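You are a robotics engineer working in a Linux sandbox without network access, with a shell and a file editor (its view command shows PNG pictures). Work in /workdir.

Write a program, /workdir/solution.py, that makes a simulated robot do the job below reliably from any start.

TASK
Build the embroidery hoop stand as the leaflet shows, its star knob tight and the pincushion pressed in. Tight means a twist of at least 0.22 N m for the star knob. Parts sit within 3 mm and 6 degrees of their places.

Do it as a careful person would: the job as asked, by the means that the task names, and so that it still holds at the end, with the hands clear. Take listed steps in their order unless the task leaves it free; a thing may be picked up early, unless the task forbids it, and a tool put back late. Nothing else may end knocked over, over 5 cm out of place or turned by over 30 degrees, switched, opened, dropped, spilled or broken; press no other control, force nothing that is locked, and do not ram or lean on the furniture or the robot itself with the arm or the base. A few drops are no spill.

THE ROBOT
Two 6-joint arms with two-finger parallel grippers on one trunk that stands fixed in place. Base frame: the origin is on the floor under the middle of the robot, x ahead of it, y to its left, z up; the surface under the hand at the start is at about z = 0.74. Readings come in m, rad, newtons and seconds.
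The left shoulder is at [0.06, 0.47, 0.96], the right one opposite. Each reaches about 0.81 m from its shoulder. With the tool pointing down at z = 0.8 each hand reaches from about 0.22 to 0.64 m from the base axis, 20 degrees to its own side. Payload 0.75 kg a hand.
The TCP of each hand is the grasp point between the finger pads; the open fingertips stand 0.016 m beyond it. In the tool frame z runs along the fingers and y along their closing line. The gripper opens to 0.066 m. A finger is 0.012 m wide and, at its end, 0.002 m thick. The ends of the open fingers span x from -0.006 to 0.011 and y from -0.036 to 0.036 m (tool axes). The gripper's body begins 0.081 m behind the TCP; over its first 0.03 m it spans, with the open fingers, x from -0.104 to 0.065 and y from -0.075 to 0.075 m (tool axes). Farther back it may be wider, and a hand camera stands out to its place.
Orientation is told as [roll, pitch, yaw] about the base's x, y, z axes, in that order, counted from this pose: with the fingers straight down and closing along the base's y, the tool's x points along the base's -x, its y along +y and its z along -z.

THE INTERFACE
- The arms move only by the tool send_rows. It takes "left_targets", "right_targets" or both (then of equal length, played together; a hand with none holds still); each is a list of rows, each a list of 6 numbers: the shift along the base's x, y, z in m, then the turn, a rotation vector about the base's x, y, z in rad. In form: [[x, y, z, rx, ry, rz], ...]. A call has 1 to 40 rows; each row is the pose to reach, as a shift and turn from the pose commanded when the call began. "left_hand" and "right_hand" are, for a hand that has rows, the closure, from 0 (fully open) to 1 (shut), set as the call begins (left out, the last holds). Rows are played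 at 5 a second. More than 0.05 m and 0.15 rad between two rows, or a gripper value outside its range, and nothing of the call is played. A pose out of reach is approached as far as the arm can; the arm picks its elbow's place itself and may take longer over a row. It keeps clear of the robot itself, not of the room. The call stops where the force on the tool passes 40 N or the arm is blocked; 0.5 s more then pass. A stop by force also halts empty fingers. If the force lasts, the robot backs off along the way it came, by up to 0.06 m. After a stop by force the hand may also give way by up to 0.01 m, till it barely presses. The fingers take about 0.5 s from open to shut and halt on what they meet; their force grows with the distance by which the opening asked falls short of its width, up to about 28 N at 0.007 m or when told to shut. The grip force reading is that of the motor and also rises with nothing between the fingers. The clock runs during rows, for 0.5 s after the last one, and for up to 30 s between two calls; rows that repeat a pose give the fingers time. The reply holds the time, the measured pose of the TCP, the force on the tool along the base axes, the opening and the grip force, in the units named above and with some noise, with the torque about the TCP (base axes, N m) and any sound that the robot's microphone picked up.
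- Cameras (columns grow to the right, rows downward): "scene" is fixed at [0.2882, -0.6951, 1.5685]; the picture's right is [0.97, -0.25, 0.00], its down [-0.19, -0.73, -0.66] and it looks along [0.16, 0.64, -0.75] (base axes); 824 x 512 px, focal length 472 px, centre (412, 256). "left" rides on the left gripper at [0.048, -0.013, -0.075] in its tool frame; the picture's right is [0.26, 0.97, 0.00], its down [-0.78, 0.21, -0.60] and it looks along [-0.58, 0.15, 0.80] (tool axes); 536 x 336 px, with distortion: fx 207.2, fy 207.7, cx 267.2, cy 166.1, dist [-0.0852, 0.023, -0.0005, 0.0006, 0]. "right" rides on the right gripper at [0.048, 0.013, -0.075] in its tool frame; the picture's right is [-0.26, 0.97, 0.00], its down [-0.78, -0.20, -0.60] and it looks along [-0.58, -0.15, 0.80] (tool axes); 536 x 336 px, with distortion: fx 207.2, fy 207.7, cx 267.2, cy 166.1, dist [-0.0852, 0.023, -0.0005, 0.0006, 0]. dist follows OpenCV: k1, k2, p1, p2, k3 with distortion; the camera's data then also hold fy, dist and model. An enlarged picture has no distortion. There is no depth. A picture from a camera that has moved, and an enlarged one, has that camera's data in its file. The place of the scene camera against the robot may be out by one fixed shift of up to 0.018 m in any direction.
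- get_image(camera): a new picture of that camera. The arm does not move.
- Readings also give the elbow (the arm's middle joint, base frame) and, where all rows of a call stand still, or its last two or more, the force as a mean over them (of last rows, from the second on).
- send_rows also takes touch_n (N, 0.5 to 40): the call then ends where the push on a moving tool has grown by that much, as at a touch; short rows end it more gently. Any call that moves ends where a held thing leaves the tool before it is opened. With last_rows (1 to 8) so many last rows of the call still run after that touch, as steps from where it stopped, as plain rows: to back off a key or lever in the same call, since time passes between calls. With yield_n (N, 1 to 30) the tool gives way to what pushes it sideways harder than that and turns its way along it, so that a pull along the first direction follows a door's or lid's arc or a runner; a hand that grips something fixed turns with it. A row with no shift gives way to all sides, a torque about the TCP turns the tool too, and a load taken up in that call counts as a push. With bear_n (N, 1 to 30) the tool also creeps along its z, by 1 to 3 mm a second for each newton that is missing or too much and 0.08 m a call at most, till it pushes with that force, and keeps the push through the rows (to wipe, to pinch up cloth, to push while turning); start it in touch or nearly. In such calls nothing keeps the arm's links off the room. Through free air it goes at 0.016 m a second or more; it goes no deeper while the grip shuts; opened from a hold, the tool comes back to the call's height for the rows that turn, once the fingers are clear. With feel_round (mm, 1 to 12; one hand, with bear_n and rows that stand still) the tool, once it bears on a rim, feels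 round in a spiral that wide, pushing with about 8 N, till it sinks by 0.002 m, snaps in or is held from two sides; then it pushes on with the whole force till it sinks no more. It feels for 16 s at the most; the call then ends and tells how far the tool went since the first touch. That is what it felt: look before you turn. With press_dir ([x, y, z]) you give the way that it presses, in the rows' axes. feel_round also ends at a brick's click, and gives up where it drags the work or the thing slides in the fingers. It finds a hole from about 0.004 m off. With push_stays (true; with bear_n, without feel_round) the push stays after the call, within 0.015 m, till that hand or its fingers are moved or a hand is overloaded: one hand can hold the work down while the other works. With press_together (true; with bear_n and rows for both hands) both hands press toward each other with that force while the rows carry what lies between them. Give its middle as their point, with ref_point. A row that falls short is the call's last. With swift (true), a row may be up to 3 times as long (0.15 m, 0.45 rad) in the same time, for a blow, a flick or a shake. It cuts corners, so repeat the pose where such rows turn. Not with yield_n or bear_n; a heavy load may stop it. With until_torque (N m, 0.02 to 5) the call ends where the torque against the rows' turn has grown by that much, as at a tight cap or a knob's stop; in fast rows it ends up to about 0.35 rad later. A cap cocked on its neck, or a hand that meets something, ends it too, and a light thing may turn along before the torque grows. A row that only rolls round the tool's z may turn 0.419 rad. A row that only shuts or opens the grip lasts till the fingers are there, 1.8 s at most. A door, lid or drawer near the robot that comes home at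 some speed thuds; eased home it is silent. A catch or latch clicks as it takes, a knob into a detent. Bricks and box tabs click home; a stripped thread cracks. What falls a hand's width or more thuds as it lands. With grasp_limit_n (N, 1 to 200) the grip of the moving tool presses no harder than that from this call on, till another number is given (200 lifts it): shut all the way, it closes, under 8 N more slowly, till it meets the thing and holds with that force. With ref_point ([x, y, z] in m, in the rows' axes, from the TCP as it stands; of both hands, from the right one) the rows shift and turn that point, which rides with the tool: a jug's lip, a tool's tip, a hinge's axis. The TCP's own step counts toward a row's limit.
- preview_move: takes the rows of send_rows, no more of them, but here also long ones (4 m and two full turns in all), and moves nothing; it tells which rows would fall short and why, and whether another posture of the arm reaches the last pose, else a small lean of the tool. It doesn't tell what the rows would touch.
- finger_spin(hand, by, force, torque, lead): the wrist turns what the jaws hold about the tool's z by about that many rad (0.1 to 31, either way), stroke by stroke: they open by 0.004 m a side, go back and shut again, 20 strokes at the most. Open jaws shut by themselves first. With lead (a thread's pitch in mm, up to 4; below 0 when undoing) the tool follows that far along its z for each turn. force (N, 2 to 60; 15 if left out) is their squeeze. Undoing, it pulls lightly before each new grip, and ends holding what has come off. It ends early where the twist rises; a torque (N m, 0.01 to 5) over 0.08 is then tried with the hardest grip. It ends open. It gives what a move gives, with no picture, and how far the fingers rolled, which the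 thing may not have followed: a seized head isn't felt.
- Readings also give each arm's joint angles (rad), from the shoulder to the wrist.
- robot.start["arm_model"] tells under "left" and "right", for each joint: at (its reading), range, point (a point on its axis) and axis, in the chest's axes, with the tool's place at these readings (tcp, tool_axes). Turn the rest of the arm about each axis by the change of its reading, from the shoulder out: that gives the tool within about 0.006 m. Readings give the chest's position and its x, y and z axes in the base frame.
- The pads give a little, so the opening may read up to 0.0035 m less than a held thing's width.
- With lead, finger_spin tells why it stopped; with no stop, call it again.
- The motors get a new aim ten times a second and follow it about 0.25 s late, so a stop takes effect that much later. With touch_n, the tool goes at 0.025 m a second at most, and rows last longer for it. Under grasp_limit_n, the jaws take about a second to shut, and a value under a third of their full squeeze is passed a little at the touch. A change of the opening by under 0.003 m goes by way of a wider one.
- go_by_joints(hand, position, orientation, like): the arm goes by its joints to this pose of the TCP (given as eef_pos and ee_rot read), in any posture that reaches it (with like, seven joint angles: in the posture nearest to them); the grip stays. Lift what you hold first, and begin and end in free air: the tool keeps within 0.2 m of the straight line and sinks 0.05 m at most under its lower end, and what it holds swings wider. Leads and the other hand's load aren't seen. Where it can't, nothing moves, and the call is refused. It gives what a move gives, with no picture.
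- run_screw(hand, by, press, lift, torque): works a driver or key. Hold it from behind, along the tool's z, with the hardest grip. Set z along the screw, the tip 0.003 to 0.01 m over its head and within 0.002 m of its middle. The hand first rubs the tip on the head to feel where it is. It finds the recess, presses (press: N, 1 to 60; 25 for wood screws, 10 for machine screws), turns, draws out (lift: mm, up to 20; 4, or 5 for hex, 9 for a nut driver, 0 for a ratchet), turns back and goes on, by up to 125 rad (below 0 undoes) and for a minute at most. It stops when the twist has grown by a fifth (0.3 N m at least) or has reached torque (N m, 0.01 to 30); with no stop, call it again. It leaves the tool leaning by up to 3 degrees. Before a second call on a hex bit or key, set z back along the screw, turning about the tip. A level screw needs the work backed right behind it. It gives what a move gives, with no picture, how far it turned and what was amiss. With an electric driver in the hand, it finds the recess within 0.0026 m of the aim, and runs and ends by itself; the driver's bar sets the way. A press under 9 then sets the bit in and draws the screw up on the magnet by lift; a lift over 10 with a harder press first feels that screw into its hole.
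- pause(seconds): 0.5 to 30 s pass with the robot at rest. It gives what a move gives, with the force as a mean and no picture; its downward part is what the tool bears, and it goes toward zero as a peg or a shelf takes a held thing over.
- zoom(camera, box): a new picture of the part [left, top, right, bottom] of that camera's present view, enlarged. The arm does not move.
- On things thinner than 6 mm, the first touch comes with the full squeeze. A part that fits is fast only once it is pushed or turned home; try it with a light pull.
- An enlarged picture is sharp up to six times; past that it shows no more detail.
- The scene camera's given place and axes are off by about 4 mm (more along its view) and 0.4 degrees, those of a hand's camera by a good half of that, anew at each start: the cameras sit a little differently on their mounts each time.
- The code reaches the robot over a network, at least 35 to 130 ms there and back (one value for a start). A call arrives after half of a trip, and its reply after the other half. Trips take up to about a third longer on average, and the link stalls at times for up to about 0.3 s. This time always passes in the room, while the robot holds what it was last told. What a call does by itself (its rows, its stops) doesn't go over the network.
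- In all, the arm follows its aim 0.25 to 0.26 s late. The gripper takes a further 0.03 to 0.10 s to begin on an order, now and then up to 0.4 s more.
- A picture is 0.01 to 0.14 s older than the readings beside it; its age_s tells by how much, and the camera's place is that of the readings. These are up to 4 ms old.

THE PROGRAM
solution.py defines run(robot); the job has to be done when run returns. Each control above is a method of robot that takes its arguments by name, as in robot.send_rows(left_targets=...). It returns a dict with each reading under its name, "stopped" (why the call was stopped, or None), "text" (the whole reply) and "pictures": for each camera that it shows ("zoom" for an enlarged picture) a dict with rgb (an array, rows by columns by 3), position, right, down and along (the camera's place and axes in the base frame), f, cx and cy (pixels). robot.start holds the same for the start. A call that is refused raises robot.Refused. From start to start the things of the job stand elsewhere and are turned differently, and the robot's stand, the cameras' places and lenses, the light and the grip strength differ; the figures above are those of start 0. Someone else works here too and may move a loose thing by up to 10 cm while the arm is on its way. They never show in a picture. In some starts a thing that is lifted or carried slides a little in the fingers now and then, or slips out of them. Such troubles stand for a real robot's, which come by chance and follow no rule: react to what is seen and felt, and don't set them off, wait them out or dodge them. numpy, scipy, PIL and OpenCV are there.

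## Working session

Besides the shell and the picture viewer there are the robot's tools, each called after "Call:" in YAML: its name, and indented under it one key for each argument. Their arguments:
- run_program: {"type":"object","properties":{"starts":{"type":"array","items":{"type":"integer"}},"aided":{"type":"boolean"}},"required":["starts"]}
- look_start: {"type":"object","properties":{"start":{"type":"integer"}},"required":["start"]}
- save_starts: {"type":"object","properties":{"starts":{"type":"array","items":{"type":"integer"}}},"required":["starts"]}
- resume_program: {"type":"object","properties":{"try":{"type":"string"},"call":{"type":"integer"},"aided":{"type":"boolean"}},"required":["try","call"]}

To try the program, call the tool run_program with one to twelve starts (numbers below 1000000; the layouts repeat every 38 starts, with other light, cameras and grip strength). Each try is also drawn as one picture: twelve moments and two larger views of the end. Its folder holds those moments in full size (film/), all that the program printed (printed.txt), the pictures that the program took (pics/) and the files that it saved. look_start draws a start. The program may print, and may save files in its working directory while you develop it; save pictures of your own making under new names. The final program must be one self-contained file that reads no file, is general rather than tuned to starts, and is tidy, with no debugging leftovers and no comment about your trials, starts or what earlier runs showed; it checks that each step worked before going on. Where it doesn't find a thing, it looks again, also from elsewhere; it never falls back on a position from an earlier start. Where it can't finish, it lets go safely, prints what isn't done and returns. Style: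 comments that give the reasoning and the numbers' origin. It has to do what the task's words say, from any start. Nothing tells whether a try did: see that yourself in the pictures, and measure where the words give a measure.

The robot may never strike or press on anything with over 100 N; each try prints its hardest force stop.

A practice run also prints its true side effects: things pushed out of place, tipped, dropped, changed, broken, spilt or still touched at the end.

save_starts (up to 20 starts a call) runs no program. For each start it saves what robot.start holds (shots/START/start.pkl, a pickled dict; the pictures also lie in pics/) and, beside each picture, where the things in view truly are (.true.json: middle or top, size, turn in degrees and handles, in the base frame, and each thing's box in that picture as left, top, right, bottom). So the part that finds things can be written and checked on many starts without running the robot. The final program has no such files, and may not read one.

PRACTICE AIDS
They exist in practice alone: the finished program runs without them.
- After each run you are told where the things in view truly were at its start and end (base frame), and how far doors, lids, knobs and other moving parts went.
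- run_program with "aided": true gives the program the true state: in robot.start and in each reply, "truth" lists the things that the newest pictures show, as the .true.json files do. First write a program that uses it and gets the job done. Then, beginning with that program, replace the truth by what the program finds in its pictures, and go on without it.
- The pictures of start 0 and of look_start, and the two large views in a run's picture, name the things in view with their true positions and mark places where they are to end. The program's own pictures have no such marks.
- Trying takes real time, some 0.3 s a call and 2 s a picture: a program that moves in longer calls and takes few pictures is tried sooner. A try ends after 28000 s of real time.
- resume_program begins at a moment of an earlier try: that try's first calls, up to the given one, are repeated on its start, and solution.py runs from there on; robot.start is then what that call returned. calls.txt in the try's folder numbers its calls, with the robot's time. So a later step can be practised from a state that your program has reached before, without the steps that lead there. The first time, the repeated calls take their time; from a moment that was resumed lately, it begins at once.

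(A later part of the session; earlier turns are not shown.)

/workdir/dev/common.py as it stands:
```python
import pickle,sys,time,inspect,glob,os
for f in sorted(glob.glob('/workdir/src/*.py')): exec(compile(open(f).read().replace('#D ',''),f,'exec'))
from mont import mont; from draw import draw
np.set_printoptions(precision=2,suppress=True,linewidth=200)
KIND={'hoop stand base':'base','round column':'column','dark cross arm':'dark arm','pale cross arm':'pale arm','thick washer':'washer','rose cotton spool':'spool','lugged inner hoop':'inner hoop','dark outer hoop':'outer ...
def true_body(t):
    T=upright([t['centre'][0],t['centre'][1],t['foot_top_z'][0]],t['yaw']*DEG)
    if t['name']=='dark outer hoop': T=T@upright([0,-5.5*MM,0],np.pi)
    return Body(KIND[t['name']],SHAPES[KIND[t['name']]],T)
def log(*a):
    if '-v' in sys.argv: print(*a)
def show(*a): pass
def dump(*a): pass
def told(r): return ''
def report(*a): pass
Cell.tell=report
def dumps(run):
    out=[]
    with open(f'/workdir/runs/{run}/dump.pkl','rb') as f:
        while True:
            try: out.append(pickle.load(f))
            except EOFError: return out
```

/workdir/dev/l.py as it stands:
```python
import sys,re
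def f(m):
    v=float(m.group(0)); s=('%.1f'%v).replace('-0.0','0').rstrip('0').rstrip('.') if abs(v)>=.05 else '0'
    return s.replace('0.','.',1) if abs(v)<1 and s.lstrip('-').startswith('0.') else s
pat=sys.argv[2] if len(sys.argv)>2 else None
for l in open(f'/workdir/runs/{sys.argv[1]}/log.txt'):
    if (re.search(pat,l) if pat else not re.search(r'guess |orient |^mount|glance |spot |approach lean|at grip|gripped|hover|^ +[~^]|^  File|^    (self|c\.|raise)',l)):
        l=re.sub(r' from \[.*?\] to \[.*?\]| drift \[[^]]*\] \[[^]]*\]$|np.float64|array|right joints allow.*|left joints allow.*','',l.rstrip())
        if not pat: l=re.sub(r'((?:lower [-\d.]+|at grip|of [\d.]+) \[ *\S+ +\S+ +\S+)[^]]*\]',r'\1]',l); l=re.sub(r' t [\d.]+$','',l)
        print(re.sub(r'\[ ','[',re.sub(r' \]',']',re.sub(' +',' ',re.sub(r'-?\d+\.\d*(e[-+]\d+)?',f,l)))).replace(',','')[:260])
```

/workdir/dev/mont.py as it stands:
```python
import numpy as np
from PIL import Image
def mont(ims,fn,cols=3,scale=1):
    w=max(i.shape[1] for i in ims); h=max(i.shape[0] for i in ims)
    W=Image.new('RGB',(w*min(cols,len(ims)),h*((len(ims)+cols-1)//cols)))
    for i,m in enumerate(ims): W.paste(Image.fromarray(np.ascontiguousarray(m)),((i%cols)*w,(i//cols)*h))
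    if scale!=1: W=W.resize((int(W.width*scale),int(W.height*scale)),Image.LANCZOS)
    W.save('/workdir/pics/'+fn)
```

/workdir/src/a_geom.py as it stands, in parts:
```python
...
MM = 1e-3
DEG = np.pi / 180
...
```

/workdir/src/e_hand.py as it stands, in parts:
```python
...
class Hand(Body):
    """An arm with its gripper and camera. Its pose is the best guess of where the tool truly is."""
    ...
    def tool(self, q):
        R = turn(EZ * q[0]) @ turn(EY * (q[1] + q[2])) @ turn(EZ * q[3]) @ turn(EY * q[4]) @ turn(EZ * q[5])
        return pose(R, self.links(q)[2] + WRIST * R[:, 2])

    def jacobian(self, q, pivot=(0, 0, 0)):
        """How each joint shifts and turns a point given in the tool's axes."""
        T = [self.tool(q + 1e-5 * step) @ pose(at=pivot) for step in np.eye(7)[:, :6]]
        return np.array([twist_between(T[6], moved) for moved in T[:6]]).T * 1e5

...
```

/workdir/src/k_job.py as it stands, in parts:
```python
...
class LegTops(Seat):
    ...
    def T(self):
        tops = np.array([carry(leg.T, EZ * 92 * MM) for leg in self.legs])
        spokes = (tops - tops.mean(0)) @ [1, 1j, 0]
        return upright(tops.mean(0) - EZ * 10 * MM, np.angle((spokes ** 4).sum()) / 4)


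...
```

```bash
cd /workdir/dev; cat > t.py <<'E'
from common import *
import pickle
np.set_printoptions(precision=2,suppress=True,linewidth=200)
class R: start=pickle.load(open('/workdir/shots/4/start.pkl','rb'))
H={s:Hand(R,s) for s in ('left','right')}
for run in ('4','15','18'):
  D=dumps('019_start'+run); S=[]
  for d in D:
    if d[1]!='right': continue
    if d[0]=='sent': q=d[3]; first=1
    else: Rt=H['right'].tool(q)[:3,:3]; S.append(np.r_[d[2][:3]@Rt/MM,d[2][3:]@Rt/DEG,first,d[2][:3]/MM]); first=0
  S=np.array(S); print(run,S[S[:,6]==1].mean(0),S[S[:,6]==1].std(0),'repeat',np.diff(S,axis=0)[S[1:,6]==0].std(0)[:6])
for run in ('4','15','2','19','10','18'):
  D=[d for d in dumps('019_start'+run) if d[0]=='sent']
  for a,b in list(zip(D,D[1:])):
    if 'bear_n' in b[8] and 'feel_round' not in b[8]:
        h=H[b[1]]; print(run,'q',b[3],'dq',(b[3]-a[3])*1e3,'F',b[5],b[6],'tau',-h.jacobian(b[3]).T@np.r_[b[5],b[6]]); break
E
python t.py
```

```text
4 [-0.25 -0.35 -0.14 -0.07 -0.03 -0.    1.   -0.15  0.41  0.22] [0.39 0.37 0.26 0.06 0.04 0.03 0.   0.37 0.36 0.24] repeat [0.3  0.29 0.2  0.04 0.04 0.04]
15 [ 0.31  0.45 -0.02 -0.02  0.03  0.02  1.    0.39 -0.06 -0.03] [0.42 0.49 0.28 0.05 0.07 0.04 0.   0.58 0.42 0.35] repeat [0.47 0.33 0.2  0.05 0.03 0.03]
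18 [ 0.6   0.16  0.25 -0.05  0.   -0.05  1.    0.49  0.09 -0.15] [0.47 0.43 0.2  0.07 0.07 0.03 0.   0.54 0.43 0.38] repeat [0.15 0.32 0.19 0.07 0.03 0.04]
4 q [0.96 1.04 0.96 0.05 1.18 1.53] dq [-0.03  2.49 -1.3   1.84 -5.7  -4.46] F [-8.6, -13.5, 20.9] [-0.36, 0.23, 0.07] tau [ 0.13  7.84 -0.15  0.05 -3.81  0.05]
15 q [0.88 1.01 1.04 0.04 1.11 1.6 ] dq [ -1.13   2.54   0.1    3.82 -13.71  -2.98] F [-7.7, -8.6, 21.6] [-0.38, 0.34, -0.03] tau [-0.31  8.76  1.29 -0.22 -2.89 -0.05]
2 q [ 0.74  0.82  1.41 -0.04  0.96 -1.99] dq [ 0.29  3.69  0.31 -5.95 -8.18  0.58] F [-8.5, -7.7, 20.4] [-0.2, 0.15, 0.05] tau [ 0.01  6.92 -0.04  0.12 -2.75  0.05]
19 q [ 0.82  1.1   0.91 -0.16  0.74  0.51] dq [  0.9   14.2    0.42 -18.25 -50.25  11.29] F [-12.0, -11.6, 20.4] [-0.42, 0.28, 0.01] tau [-0.15  9.3   1.42  0.22 -2.04  0.1 ]
10 q [ 0.59  1.32  0.66  0.72  0.37 -0.84] dq [ -0.35  30.94 -32.98  83.21 -35.41 -81.06] F [-13.6, -8.6, 19.4] [-0.01, 0.14, 0.05] tau [-1.15 11.09  4.14 -0.61 -0.24 -0.05]
18 q [ 0.67  1.15  0.81 -0.04  0.81  0.05] dq [ -0.82  11.66  -1.29   0.16 -38.38  -2.43] F [-15.8, -12.8, 19.9] [-0.27, 0.29, 0.02] tau [ 0.25  8.53  0.45  0.13 -2.75  0.04]
```

```bash
cd /workdir; python dev/l.py 019_start15 '==|watch|peck|sink|wrig|TROU|down|gripped|hover|look_for|glance' | awk '/== carry dark/{n++} n>=1&&n<=3' | cut -c1-170 | head -30
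```

```text
== carry dark arm cost .4 left tilt 0 gates call 208 20:25:14
v32 glance dark arm [.5 67.7] drift [2.7 -.2 -.7 .1 -.1 -.1] moved [-2.3 .2 0 0 0 2.1]
 gripped 30.7 of 32 [.9 0 .4 .1 -.2 .1] t 397.4
v33 watch WIDE off [-1.8 4.1 42.5 2.8 2.9 -.4] sup [.3 .4 .6 .7]
 hover [.7 -.7 34.6] F [8.3 -9.2 -1.4] w 30.7 t 418.1
v34 watch off [2.5 1.6 33 1 -.3 .8] sup [.3 .3 .6 .8]
 peck 31 [-2 -.6 27.8] F [.1 -1.3 0] w 30.7 t 421.1
v35 watch off [-1.1 -.7 31.6 -2.7 .6 -.5] sup [.3 .3 .6 .7]
 peck 31 [.4 -1.1 32] F [2.9 -3 2.9] w 30.7 t 427.1
 wriggle [.1 -3.9 31.6] F [7.3 -7.7 4] w 30.7 t 431.6
v36 watch off [1.6 -3.9 31.7 -1.4 .1 .5] sup [.3 .3 .5 .8]
 peck 31 [-.8 -1.2 31.9] F [-2.2 2.4 1.1] w 30.7 t 434.6
 wriggle [1.5 -3 31.9] F [1.7 -1.7 .7] w 30.7 t 439
v37 watch off [2.7 -1.1 30.9 -1.5 4.4 .5] sup [.3 .3 .6 .7]
 peck 31 [.6 -.3 31] F [-4.4 4.5 -.5] w 30.7 t 445.3
 wriggle [-2.3 .2 25.7] F [-3.7 3.3 -1.7] w 30.7 t 449.8
v38 watch off [-1.8 .3 29.6 -3.4 -7 -4.3] sup [.3 .4 .6 .7]
 peck 31 [.5 -1 34.1] F [-8.1 8.6 1] w 30.7 t 456.5
 wriggle [-.4 1.6 28.1] F [-.8 .6 .6] w 30.7 t 460.9
v39 watch off [1.5 1.9 29.8 -.2 4 1] sup [.2 .2 .5 .7]
TROUBLE the dark arm is not seen where it should be
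== carry dark arm cost 3.4 left tilt 0 call 252 20:27:43
 down [1.9 -.9 3.2] F [.3 -.7 4.9] w 30.7 t 475.7
== carry dark arm cost .4 left tilt 0 gates call 256 20:28:03
v40 glance dark arm [.3 45.2] drift [-.5 .8 0 .1 -.1 0] moved [.8 -1 0 0 0 1.5]
TROUBLE the dark arm is not where it was
 look_for dark arm [.5 .3 .8] .1 5 (([570.2 279.3 762.8]) (.8) (.4))
 look_for dark arm [.6 .3 .8] .1 5 (([570.2  279.1 762.7]) (.8) (.4))
```

```bash
cd /workdir && wc -l src/*.py && ls dev
```

```text
    93 src/a_geom.py
   195 src/b_shape.py
   108 src/c_parts.py
   266 src/d_vision.py
   301 src/e_hand.py
   157 src/f_cell.py
   171 src/g_evidence.py
   278 src/h_find.py
   241 src/i_plan.py
   233 src/j_work.py
   155 src/k_job.py
  2198 total
build.sh
cal1.py
cal2.pkl
cal2.py
cal3.py
cal4.py
cal5.py
cal6.py
cal7.py
col.pkl
common.py
det.py
devlib.py
draw.py
dry.py
dry.sh
e1.py
e10.py
e11.py
e2.py
e3.py
e4.py
e5.py
e6.py
e7.py
e8.py
e9.py
ed.py
fake.py
l.py
lib0.py
models.py
mont.py
plot.py
t.py
t2.py
top.py
v.py
```

```bash
cd /workdir && cat src/e_hand.py
```

```text
# ---------------------------------------------------------------- one arm

class Trouble(Exception):
    """A step did not go as meant; the text says how."""


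class Moved(Trouble):
    """A thing is not where it was."""

    def __init__(self, body):
        super().__init__(f"the {body.name} is not where it was")
        self.body = body


class Lost(Exception):
    """The job cannot go on; the text says why."""


OPEN = 0.066
TIPS = 16 * MM * EZ  # in the tool's axes
DOWN = np.diag([-1.0, 1, -1])  # the tool's axes at a reading of no turn
SIGHT = unit(np.array([-0.3, 0, 1]))  # a hand camera's line of sight just clear of the fingertips, in tool axes
UPPER_ARM, FOREARM, WRIST = 0.30585, 0.3, 0.1997  # from arm_model
# Joints here are: waist, lean of the upper arm, bend of the elbow, and the wrist's
# roll, pitch and roll. The limits are arm_model's, less room for corrections; the
# pitch keeps clear of zero, where the two rolls would fall in line.
LOWEST = np.array([-2.0, -1.0, 0.39, -2.6, 0.25, -2.95])
HIGHEST = np.array([2.0, 1.38, 2.6, 2.6, 2.12, 2.95])
# Friction makes a moving joint trail its aim by this much (rad, from steps each way).
BAND = np.array([5.5, 12, 8.5, 2, 1.5, 5]) * 1e-3
ELBOW_CRANK = 0.1955  # rad between the upper arm and the line from shoulder to elbow, from arm_model
SHOULDER, FINE = np.eye(6)[1], [1, 3, 4, 5]  # see approach()


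def tool_pose(at, bearing, tilt=0.0):
    """The fingers down, then swung by tilt towards the bearing, with the camera on the near side."""
    return pose(turn(EZ * bearing) @ turn(-EY * tilt) @ DOWN, at)


class Hand(Body):
    """An arm with its gripper and camera. Its pose is the best guess of where the tool truly is."""

    def __init__(self, robot, side):
        super().__init__(side, PALM, margin=3 * MM)
        self.robot = robot
        start = robot.start
        self.shoulder = np.add(start["chest position"], start["arm_model"][side]["point"][1])
        self.fingers = [(k, Body("finger", shape, parent=self, margin=(0.7 + i) * MM))
                        for k, shapes in FINGER_PIECES.items() for i, shape in enumerate(shapes)]
        self.tips = [body for k, body in self.fingers if body.shape is FINGER_PIECES[k][0]]
        self.held = self.grip = None
        self.errors, self.doubt = np.zeros(22), np.eye(22)  # see flaws()
        self.drift = np.eye(4)  # what the last look showed beyond those errors
        self.command = None
        self.note(start)
        self.told_mount = inverse(self.T) @ camera_pose(start["pictures"][side])
        self.camera = Body(side, local=self.told_mount, parent=self)

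    @property
    def pieces(self):
        return [self] + [body for _, body in self.fingers]

    # Kinematics.

    def joints(self, T):
        """The joint angles for one tool pose or a stack of them, elbow up."""
        wrist = T[..., :3, 3] - WRIST * T[..., :3, 2] - self.shoulder
        waist = np.arctan2(wrist[..., 1], wrist[..., 0])
        bend = np.arccos(np.clip((length(wrist) ** 2 - UPPER_ARM ** 2 - FOREARM ** 2)
                                 / (2 * UPPER_ARM * FOREARM), -1, 1))
        lean = np.arctan2(length(wrist[..., :2]), wrist[..., 2]) \
            - np.arctan2(FOREARM * np.sin(bend), UPPER_ARM + FOREARM * np.cos(bend))
        forearm = Rotation.from_euler("ZY", np.stack([waist, lean + bend], -1)).as_matrix()
        M = forearm.swapaxes(-1, -2) @ T[..., :3, :3]
        return np.stack([waist, lean, bend, np.arctan2(M[..., 1, 2], M[..., 0, 2]),
                         np.arccos(np.clip(M[..., 2, 2], -1, 1)), np.arctan2(M[..., 2, 1], -M[..., 2, 0])], -1)

    def links(self, q):
        """The places of shoulder, elbow and wrist."""
        elbow = self.shoulder + UPPER_ARM * (np.sin(q[1]) * heading(q[0]) + np.cos(q[1]) * EZ)
        return self.shoulder, elbow, elbow + FOREARM * (np.sin(q[1] + q[2]) * heading(q[0]) + np.cos(q[1] + q[2]) * EZ)

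    def tool(self, q):
        R = turn(EZ * q[0]) @ turn(EY * (q[1] + q[2])) @ turn(EZ * q[3]) @ turn(EY * q[4]) @ turn(EZ * q[5])
        return pose(R, self.links(q)[2] + WRIST * R[:, 2])

    def jacobian(self, q, pivot=(0, 0, 0)):
        """How each joint shifts and turns a point given in the tool's axes."""
        T = [self.tool(q + 1e-5 * step) @ pose(at=pivot) for step in np.eye(7)[:, :6]]
        return np.array([twist_between(T[6], moved) for moved in T[:6]]).T * 1e5

    def strain(self, T):
        """A cost that grows towards the joints' limits and is infinite beyond them."""
        q = self.joints_for(T)
        room = np.minimum(q - LOWEST, HIGHEST - q)
        cost = np.maximum(1 - room / [0.3, 0.1, 0.45, 0.6, 0.3, 0.2], 0) ** 2 @ [1, 1, 2, 1, 1, 2]
        return np.where(room.min(-1) > 0, cost, np.inf)

    def raised(self, T, by):
        """Tool poses lifted by so much, and drawn in as far as the reach demands."""
        T = shifted(T, by * EZ)
        for _ in range(6):
            q = self.joints_for(T)
            excess = (UPPER_ARM + FOREARM) * (np.cos(q[..., 2] / 2) - np.cos(LOWEST[2] / 2))
            if excess.max() < 0.5 * MM:
                break
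            T[..., :3, 3] -= heading(q[..., 0]) * np.maximum(excess, 0)[..., None]
        return T

    def viewing(self, target, bearing, tilt, distance):
        """The tool pose whose camera has the target in plain sight at this distance."""
        R = tool_pose(0, bearing, tilt)[:3, :3]
        return pose(R, target - R @ (self.camera.local[:3, 3] + distance * SIGHT))

    # From the readings to the true pose.

    def flaws(self, q, errors):
        """The stand's pose, the joints' misreadings at q, and the tool's seat on the wrist.

        The 22 errors count in their typical sizes. A joint misreads by its zero
        and by its give under the weight that it bears.
        """
        _, lean, bend, roll, pitch, _ = np.moveaxis(q, -1, 0)
        out, up = np.sin(lean + bend), np.cos(lean + bend)
        give = errors[17:] * DEG
        misreading = errors[:6] * 2 * DEG + np.stack([
            0 * out, give[0] * np.sin(lean) + give[1] * out, give[2] * out,
            give[3] * out * np.sin(roll) * np.sin(pitch),
            give[4] * (up * np.sin(pitch) + out * np.cos(roll) * np.cos(pitch)), 0 * out], -1)
        stand = nudged(pose(at=self.shoulder), np.r_[errors[6:11], 0] * spread(14, 0.5, 0, 8)) @ pose(at=-self.shoulder)
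        return stand, misreading, nudged(np.eye(4), errors[11:17] * spread(4, 1))

    @property
    def root(self):
        """Where the shoulder truly is."""
        return carry(self.flaws(self.q, self.errors)[0], self.shoulder)

    def truly(self, q, errors):
        stand, misreading, seat = self.flaws(q, errors)
        return stand @ self.tool(q + misreading) @ seat

    def joints_for(self, T):
        """The joints' readings at which the tool truly is at T (or at each of a stack)."""
        stand, _, seat = self.flaws(self.q, self.errors)
        q = self.joints(inverse(stand) @ T @ inverse(seat @ self.drift))
        return q - self.flaws(q - self.flaws(q, self.errors)[1], self.errors)[1]

    def effects(self, q):
        T = self.truly(q, self.errors)
        return np.array([twist_between(T, self.truly(q, self.errors + step)) for step in np.eye(22) / 100]).T * 100

    def learn(self, q, seen, covariance):
        """One Kalman step on the errors; what they leave unexplained is about 0.7 mm and 0.2 degrees."""
        A = self.effects(q)
        gain = self.doubt @ A.T @ np.linalg.inv(A @ self.doubt @ A.T + covariance + np.diag(spread(0.7, 0.2) ** 2))
        self.errors = self.errors + gain @ twist_between(self.truly(q, self.errors), seen)
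        self.doubt = self.doubt - gain @ A @ self.doubt

    def uncertainty(self, q):
        A = self.effects(q)
        return np.sqrt(np.diag(A @ self.doubt @ A.T) + spread(1.2, 0.35) ** 2)

    def pose_at(self, q):
        return self.truly(q, self.errors) @ self.drift

    def stand_at(self, q):
        self.q, self.local = q, self.pose_at(q)

    def place_at(self, read):
        """Angles are read in steps of 0.1 degree and places in steps of 0.1 mm: take both together."""
        steps = spread(0.1, 0.1)
        A = np.vstack([self.jacobian(self.angles) / steps[:, None], np.eye(6) / steps[3]])
        lack = np.r_[twist_between(self.tool(self.angles), read) / steps, np.zeros(6)]
        self.stand_at(self.angles + np.linalg.lstsq(A, lack, rcond=None)[0])

    def believe(self):
        """Keep the pose that a fit has just given this hand."""
        self.drift = inverse(self.truly(self.q, self.errors)) @ self.local

    def note(self, reply):
        self.reply = reply
        self.width = float(np.clip(reply[self.name + "_gripper_width"], 0, OPEN))
        for k, finger in self.fingers:
            finger.local = pose(at=EY * k * self.width / 2)
        waist, lean, _, bend, roll, pitch, spin = reply[self.name + "_joint angles"]
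        k = -np.sign(self.shoulder[1])  # the left arm counts like a mirror image of the right
        self.angles = np.array([k * waist, lean + ELBOW_CRANK, bend - ELBOW_CRANK, k * roll, pitch, k * spin])
        axes = Rotation.from_euler("xyz", reply[self.name + "_ee_rot"]).as_matrix() @ DOWN
        self.place_at(pose(axes, reply[self.name + "_eef_pos"]))

    # Moving.

    def aim(self, q, way=0):
        """The command that brings the joints to q against friction, and against their sag (rad, from steps each way)."""
        return self.tool(q + BAND * way - [0, 0.0065 + 0.02 * np.sin(q[1]), 0.01, 0, 0, 0])

    def anchor(self):
        """Rows count from the commanded pose, which is not told: command a known one, right here."""
        self.command = self.aim(self.q)
        try:
            self.note(self.robot.go_by_joints(
                hand=self.name, position=self.command[:3, 3].tolist(), like=self.reply[self.name + "_joint angles"],
                orientation=Rotation.from_matrix(self.command[:3, :3] @ DOWN).as_euler("xyz").tolist()))
        except self.robot.Refused:
            #D log('anchor refused', traceback.format_exc()[-200:])
            self.command = self.tool(self.q)  # which it is after most stops

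    def send(self, commands, **options):
        if self.command is None:
            self.anchor()
        rows, last = [], self.command
        for T in commands:
            twist = twist_between(last, T)
            n = int(max(length(twist[:3]) / 0.048, length(twist[3:]) / 0.145)) + 1
            rows += [nudged(last, twist * (i + 1) / n) for i in range(n)]
            last = T
        for i in range(0, len(rows), 40):
            batch = rows[i:i + 40]
            targets = {self.name + "_targets": [twist_between(self.command, T).tolist() for T in batch]}
            self.note(self.robot.send_rows(**targets, **options))
            self.command = batch[-1]
            #D dump('sent', self.name, self.joints(self.command), self.q, self.angles, self.reply[self.name + '_wrist_force'], self.reply[self.name + '_torque'], self.reply['stopped'], options); 'ound' in self.reply['text'] and log('   HEARD', told(self.reply))
            if self.reply["stopped"] or "bear_n" in options:
                self.command = None
            if self.held and not self.holds():
                raise Trouble(f"the {self.held.name} has slipped out of the fingers")
            if self.reply["stopped"] and "bear_n" not in options:
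                raise Trouble(f"the {self.name} arm stopped: {self.reply['stopped']}")

    def drive(self, path, **options):
        """Take the joints along the path and let them settle; then slacken their aims, or they would creep on."""
        commands, last, way = [], self.q, 0
        for q in path:
            way = np.clip(way + (q - last) / 1e-3, -1, 1)
            commands.append(self.aim(q, way))
            last = q
        if last[2] < 0.1 or abs(last[5]) > 3.08:
            raise Trouble(f"the {self.name} arm does not reach there")
        self.send(commands + commands[-1:] * 2 + [self.aim(last)], **options)

    def follow(self, path, **options):
        self.drive(self.joints_for(np.array(path)), **options)

    def line(self, T, step=10 * MM, **options):
        """Move straight to T, by about step a row and slowest at the end."""
        twist = twist_between(self.T, T)
        n = int(max(length(twist[:3]), 0.15 * length(twist[3:])) / step) + 2
        self.follow([nudged(self.T, twist * (1 - left ** 1.3)) for left in np.linspace(1, 0, n + 1)[1:]], **options)

    def rise(self, by, step=10 * MM, **options):
        self.line(self.raised(self.T, by), step, **options)

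    def by_wrist(self, q, pivot):
        """Joint angles that put the pivot where q does while waist and elbow stay as they are, and the lean that costs."""
        J, step = self.jacobian(q, pivot), self.q - q
        step[FINE] -= np.linalg.solve(J[[0, 1, 2, 5]][:, FINE], (J @ step)[[0, 1, 2, 5]])
        return q + step, length((J @ step)[3:])

    def approach(self, T, pivot=(0, 0, 0), beyond=0.0, lift=5 * MM):
        """Come down on T from just above it, and go on beyond; the pivot (tool's axes) lands within about 0.6 mm.

        The big joints stick and then jump by millimetres, the wrist hardly does. So
        waist and elbow stay stuck, the wrist aims, and the shoulder alone goes down.
        """
        ideal = self.joints_for(T)
        up = SHOULDER / self.jacobian(ideal, pivot)[2, 1]
        for tries_left in (2, 1, 0):
            q, lean = self.by_wrist(ideal, pivot)
            clear = self.q + SHOULDER * min((q + lift * up - self.q)[1], 0)
            if lean < 0.8 * DEG or not tries_left:
                break
            if (self.T - T)[2, 3] < 1.5 * MM:
                self.drive([self.q + lift * up])
            self.line(self.pose_at(ideal + lift * up))
        #D log('       approach lean %.2f after %d' % (lean / DEG, 2 - tries_left))
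        q = ideal + (q - ideal) * min(2 * DEG / lean, 1)
        top = (clear - q)[1] / up[1]
        self.drive([clear] + [q + height * up for height in (top, *np.linspace(top, -beyond, int((top + beyond) / (3 * MM)) + 2))])
        return q - beyond * up

    def wriggle(self, q, pivot, radius):
        """Keep bearing down as at q, while the wrist rubs the pivot round in a spiral."""
        steer = np.linalg.inv(self.jacobian(q, pivot)[[0, 1, 5], 3:])
        sizes = np.interp(np.arange(15), [0, 10, 14], [0.3, 1, 0])
        self.drive([q] + [q + np.r_[0, 0, 0, steer @ (size * (radius * heading(1.1 * k) + 1.5 * DEG * np.sin(1.7 * k) * EZ))]
                          for k, size in enumerate(sizes)])

    def bear(self, force, rows, **options):
        self.send([self.aim(self.q)] * rows, bear_n=force, press_dir=[0, 0, -1], **options)

    def holds(self):
        return self.width > self.grip.width / 4

    def set_jaws(self, width):
        self.send([self.aim(self.q)] * 2, **self.jaws(width))

    def jaws(self, width):
        """The option that opens the jaws so far as a move begins."""
        return {self.name + "_hand": float(np.clip(1 - width / OPEN, 0, 1))}
```

```bash
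cd /workdir && cat src/j_work.py
```

```text
# ---------------------------------------------------------------- handling

class Handler(Planner):
    """Picks things up, sets them down and fits them on, going by what the hands' cameras see."""

    def offset(self, part, seat):
        """The twist from the seat to where the part is."""
        return twist_between(nearest_alike(part, seat.T, part.T), part.T)

    def glance(self, hand, part):
        """Look at a loose part with the hand that is about to take it."""
        view = self.snap(hand.camera, part.centre + (part.points - part.centre) * (1 + 0.012 / part.shape.radius))
        before, sigma = part.local, 3 * MM / part.shape.radius / DEG
        doubt = spread(2, 0.2, sigma, 0.3) if tilt_of(part.T) < 1 * DEG else spread(2, sigma / 2)
        search([view], [part], part, doubt * 1.5, self.blockers)
        fit = Fit([view], [part], {hand: hand.uncertainty(hand.q), part: doubt}, self.blockers, (2.5, 1.2, 0.6), {part: before})
        #D show(fit, [view], 'glance ' + part.name); log('   glance', part.name, np.array(fit.support(part)), 'drift', twist_between(hand.truly(hand.q, hand.errors), hand.T) / spread(1, 1), 'moved', twist_between(before, part.local) / spread(1, 1))
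        if fit.support(part)[0] < 0.4:
            part.local = before
            raise Moved(part)
        hand.believe()

    def reach_for(self, hand, part, tool, openings):
        """Bring the fingers to this pose at the part, as far open as there is room for."""
        hold, out = inverse(part.T) @ tool, way_out(tool)
        clear = (part.points @ out).max() - carry(tool, TIPS) @ out + 12 * MM
        self.travel(hand, hand.raised(shifted(tool, out * clear), 15 * MM), **hand.jaws(OPEN))
        self.glance(hand, part)
        tool = nearest_alike(part, part.T, tool @ inverse(hold)) @ hold
        room = np.array([self.clearance(tool[None], gripper_skin(round(width / MM) + 3), self.standing(part))[0]
                         for width in openings])
        opening = openings[room > min(room.max() - 0.1 * MM, 0)].max()
        hand.line(shifted(tool, out * clear), **hand.jaws(opening))
        hand.line(shifted(tool, out * 5 * MM))
        for _ in range(3):
            hand.approach(tool, TIPS)
            miss = twist_between(tool, hand.T)
            #D log('   at grip', miss / spread(1, 1), 'open %.0f room %.1f' % (hand.width / MM, room.max() / MM))
            if length(miss[:2]) < 2 * MM and abs(miss[2]) < 1.5 * MM:
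                break
        if length(miss[:3]) > 4 * MM:
            raise Trouble(f"the fingers do not get round the {part.name}")
        return tool

    def pinch(self, part, move):
        """Shut the jaws on the part. Gives the tool pose that was aimed at."""
        hand, width = move.hand, move.grip.width
        tool = self.reach_for(hand, part, move.pick, width + np.array([10, 14, 18, 22]) * MM)
        hand.set_jaws(0)
        #D log('   gripped %.1f of %.1f' % (hand.width / MM, width / MM), twist_between(tool, hand.T) / spread(1, 1), 't', hand.reply['time_s'])
        if not -4.5 * MM < hand.width - width < 3 * MM:
            raise Trouble(f"the jaws shut to {hand.width / MM:.0f} mm on the {part.name}")
        return tool

    def pick(self, part, move):
        hand, meant = move.hand, inverse(self.pinch(part, move)) @ part.T
        hand.held, hand.grip = part, move.grip
        part.attach(hand)
        part.local = shifted(part.local, (meant - part.local)[1, 3] * EY)  # the jaws centre it
        hand.rise(25 * MM, 6 * MM)

    def release(self, hand, onto=None):
        part, hand.held = hand.held, None
        part.attach(onto)
        hand.set_jaws(hand.width + 14 * MM)
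        hand.rise(part.points[:, 2].max() - carry(hand.T, TIPS)[2] + 15 * MM)

    def spot(self, hand, points):
        """Bring the other hand's camera to where it sees the points from the side."""
        spotter, middle = self.other(hand), points.mean(0)
        towards = np.arctan2(*(middle - spotter.shoulder)[1::-1])
        tools = [spotter.viewing(middle, towards + aside * DEG, tilt * DEG, distance)
                 for aside in range(-60, 61, 20) for tilt in (23, 38, 51) for distance in (0.2, 0.26, 0.32)]
        if unit(carry(inverse(spotter.T), middle) - spotter.camera.local[:3, 3]) @ SIGHT > 0.9:
            tools.append(spotter.T)
        tools = np.array(tools)
        eyes = (tools @ spotter.camera.local)[:, :3, 3]
        ways = unit(eyes - middle)
        cost = spotter.strain(tools) + 3 * length(eyes - middle) + ways[:, 2] \
            + (ways @ unit(hand.camera.T[:3, 3] - middle)) ** 2 + 0.3 * (length(eyes - spotter.camera.T[:3, 3]) > MM)
        cost[self.clearance(tools, gripper_skin(66), self.standing()) < 15 * MM] = np.inf
        best, least = None, np.inf
        for i in np.argsort(cost):
            if cost[i] < least and min(self.arms_apart(spotter, tools[i], shifted(hand.T, -drop * EZ)) for drop in (0, 0.07)) > 20 * MM:
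                hidden = hidden_from(eyes[i], points, self.standing() + hand.pieces).mean()
                if cost[i] + 2 * hidden < least:
                    best, least = tools[i], cost[i] + 2 * hidden
        #D log('   spot %.2f' % least, best is not None and (best @ spotter.camera.local)[:3, 3] - middle)
        if best is None:
            raise Trouble("there is no place to watch from")
        if length(twist_between(best, spotter.T)) > 1e-6:
            if min(self.arms_apart(spotter, tool) for tool in self.route(spotter, best)) < 10 * MM:
                self.retire(spotter)
            self.fly(spotter, self.route(spotter, best), **spotter.jaws(OPEN))

    def joint_points(self, part, seat, height):
        """Points round the lower end of the part, this high over its seat, and round what it is about to meet."""
        points = carry(seat.T, part.shape.points[part.shape.points[:, 2] < 25 * MM][::3]) + height * EZ
        return np.vstack([points + 10 * MM * EZ, points - 20 * MM * EZ])

    def watch(self, part, seat, wide=False):
        """Find the part against what carries its seat, with both hands' cameras."""
        ground = seat.chain()[-1]
        built = [body for body in self.things if ground in body.chain() and body is not part]
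        points = np.vstack([ground.points, part.points]) if wide else self.joint_points(part, seat, self.offset(part, seat)[2])
        views = [self.snap(hand.camera, points) for hand in self.hands]
        free = {hand: hand.uncertainty(hand.q) if wide else spread(0.8, 0.15) for hand in self.hands}
        if wide:
            before = ground.local
            free[ground] = lying(2, 1)
            search(views, built, ground, lying(4, 2), self.blockers)
            fit = Fit(views, built, free, self.blockers, priors={ground: before})
            if fit.support(*built)[0] < 0.4:
                #D show(fit, views, ''); log('   ground lost', fit.support(*built))
                ground.local = before
                raise Moved(ground)
            for size in (1, 3, 3):  # the part may have slid or swung between the fingers
                search(views, [part], part, np.r_[spread(3, 0)[:3] * [size, 0.2, size], np.array([1, 4 * size, 1]) * DEG], self.blockers)
                if Fit(views, [part], {part: spread(1.5, 3)}, self.blockers, (2, 1, 0.6)).support(part)[0] > 0.5:
                    break
        search(views, [part], part, spread(2, 2 * MM / min(part.shape.radius, 0.04) / DEG), self.blockers, (2, 1.5, 0.8, 0.5))
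        free |= {body: spread(0.3, 0.2, 0.7, 0.1) for body in built if body is not ground} | {part: spread(1.5, 3)}
        fit = Fit(views, built + [part], free, self.blockers, (2, 1.2, 0.8, 0.5))
        #D show(fit, views, ''); log('   watch', 'WIDE' * wide, 'off', self.offset(part, seat) / spread(1, 1), 'sup', np.array([fit.support(*b, view=v)[0] for b in ([part], built) for v in views]), 'drift', *[twist_between(h.truly(h.q, h.errors), h.T)[:3] / MM for h in self.hands])
        for hand in self.hands:
            hand.believe()
        if fit.support(part)[0] < 0.3:
            raise Trouble(f"the {part.name} is not seen where it should be")
        return self.offset(part, seat)

    def over(self, hand, seat, height):
        """The tool pose that holds the part this high straight above its seat."""
        return shifted(nearest_alike(hand.held, seat.T, hand.held.T), height * EZ) @ inverse(hand.held.local)

    def sink(self, hand, seat, height):
        """Let the part down along what guides it, in steps, as each millimetre past a jam adds a newton."""
        part, jams = hand.held, 0
        while jams < 2 and (above := self.offset(part, seat)[2] - height) > 2.5 * MM:
            goal = shifted(hand.T, -above / np.ceil(above / (11 * MM)) * EZ)
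            hand.line(goal, 6 * MM)
            #D self.tell('sink %.1f' % (height / MM), hand, seat)
            if (hand.T - goal)[2, 3] > 2.5 * MM:
                hand.wriggle(hand.by_wrist(hand.joints_for(goal), TIPS)[0], TIPS, 3 * MM)
                #D self.tell('sink wriggle', hand, seat)
                jams += 1

    def pass_gate(self, hand, seat, gate):
        """Get the held part past a tip or into a rim: aim and push; if it rests on the edge, rub it about."""
        part = hand.held

        def blocked():
            return self.offset(part, seat)[2] > gate - 2.5 * MM

        for attempt in range(7):
            if not blocked():
                return
            mouth = part.local[:3, 3]
            pressing = hand.approach(self.over(hand, seat, gate - 0.5 * MM), mouth, beyond=4.5 * MM)
            #D self.tell('peck %.1f' % (gate / MM), hand, seat)
            if blocked():
                hand.wriggle(pressing, mouth, 3 * MM)
                #D self.tell('wriggle', hand, seat)
            if blocked() and attempt % 2 and part.name not in FOLDS:  # its 8 N would swing a part held at one side
                hand.bear(4, 2, feel_round=4)
                #D self.tell('felt', hand, seat); log(told(hand.reply))
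            self.watch(part, seat)
        raise Trouble(f"the {part.name} does not go on")

    def bring(self, part, move):
        """Bring the held part to just above its first gate, in sight of both hands."""
        hand, seat = move.hand, move.seat
        # The first look is from above the post, as someone may have moved the base meanwhile.
        self.travel(hand, hand.raised(move.put, max(seat.headroom, TABLE_Z + 0.1 - seat.T[2, 3] - seat.short) + 4 * MM))
        self.spot(hand, self.joint_points(part, seat, seat.gates[0]))
        height = self.watch(part, seat, wide=True)[2]
        if length(self.offset(part, seat)[:2]) > 8 * MM:
            hand.line(self.over(hand, seat, max(height, seat.gates[0] + 10 * MM)))
        hand.line(self.over(hand, seat, seat.gates[0] + 5 * MM))
        #D self.tell('hover', hand, seat)
        self.watch(part, seat)

    def insert(self, hand, seat):
        for gate in seat.gates:
            self.sink(hand, seat, gate + 5 * MM)
            self.pass_gate(hand, seat, gate)
        self.sink(hand, seat, seat.short)

    def set_down(self, part, move):
        hand = move.hand
        self.travel(hand, hand.raised(move.put, 25 * MM))
        hand.line(self.over(hand, move.seat, -2 * MM), 6 * MM)
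        #D self.tell('down', hand, move.seat)
        self.release(hand)
        part.local = upright((*part.T[:2, 3], move.seat.T[2, 3]), yaw_of(part.T))

    def shove(self, arm):
        hand, tool, shift = self.plan_shove(arm)
        tool = self.reach_for(hand, arm, tool, np.zeros(1))
        hand.line(shifted(tool, shift + 4 * MM * unit(shift * [1, 1, 0])), 3 * MM)  # the slot leaves 4 mm of play
        hand.rise(0.04)
        arm.local = shifted(arm.T, shift)
        self.find_again(arm)

    def carry_out(self, part, move, join=None):
        """One carry; join puts the part on in a way of its own."""
        #D move.hand and log('== carry', part.name, 'cost %.1f' % move.cost, move.hand.name, 'tilt %.0f' % (tilt_of(move.grip.hold @ pose(DOWN)) / DEG), 'from', part.T[:3, 3], 'to', move.seat.T[:3, 3], 'gates' * len(move.seat.gates[:1]), 'call', self.robot.calls, time.strftime('%T'))
        if move.cost == np.inf:
            raise Lost(f"no hand gets the {part.name} to its place")
        if move.hand.held is None:
            self.pick(part, move)
        if move.seat.parent is None:
            self.set_down(part, move)
        else:
            self.bring(part, move)
            (join or self.insert)(move.hand, move.seat)
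            self.release(move.hand, move.seat.parent)
            self.watch(part, move.seat)

    def recover(self, part, trouble):
        """Get the hands clear, and look for whatever is no longer known to be where it was."""
        #D log('TROUBLE', trouble)
        for hand in self.hands:
            if hand.held and not hand.holds():
                hand.held.attach(None)
                hand.held = None
            if hand.held is None:
                hand.set_jaws(hand.width + 14 * MM)
            hand.rise(0.05)
        lost = trouble.body if isinstance(trouble, Moved) else part
        if lost.parent not in self.hands:
            self.find_again(lost)
```

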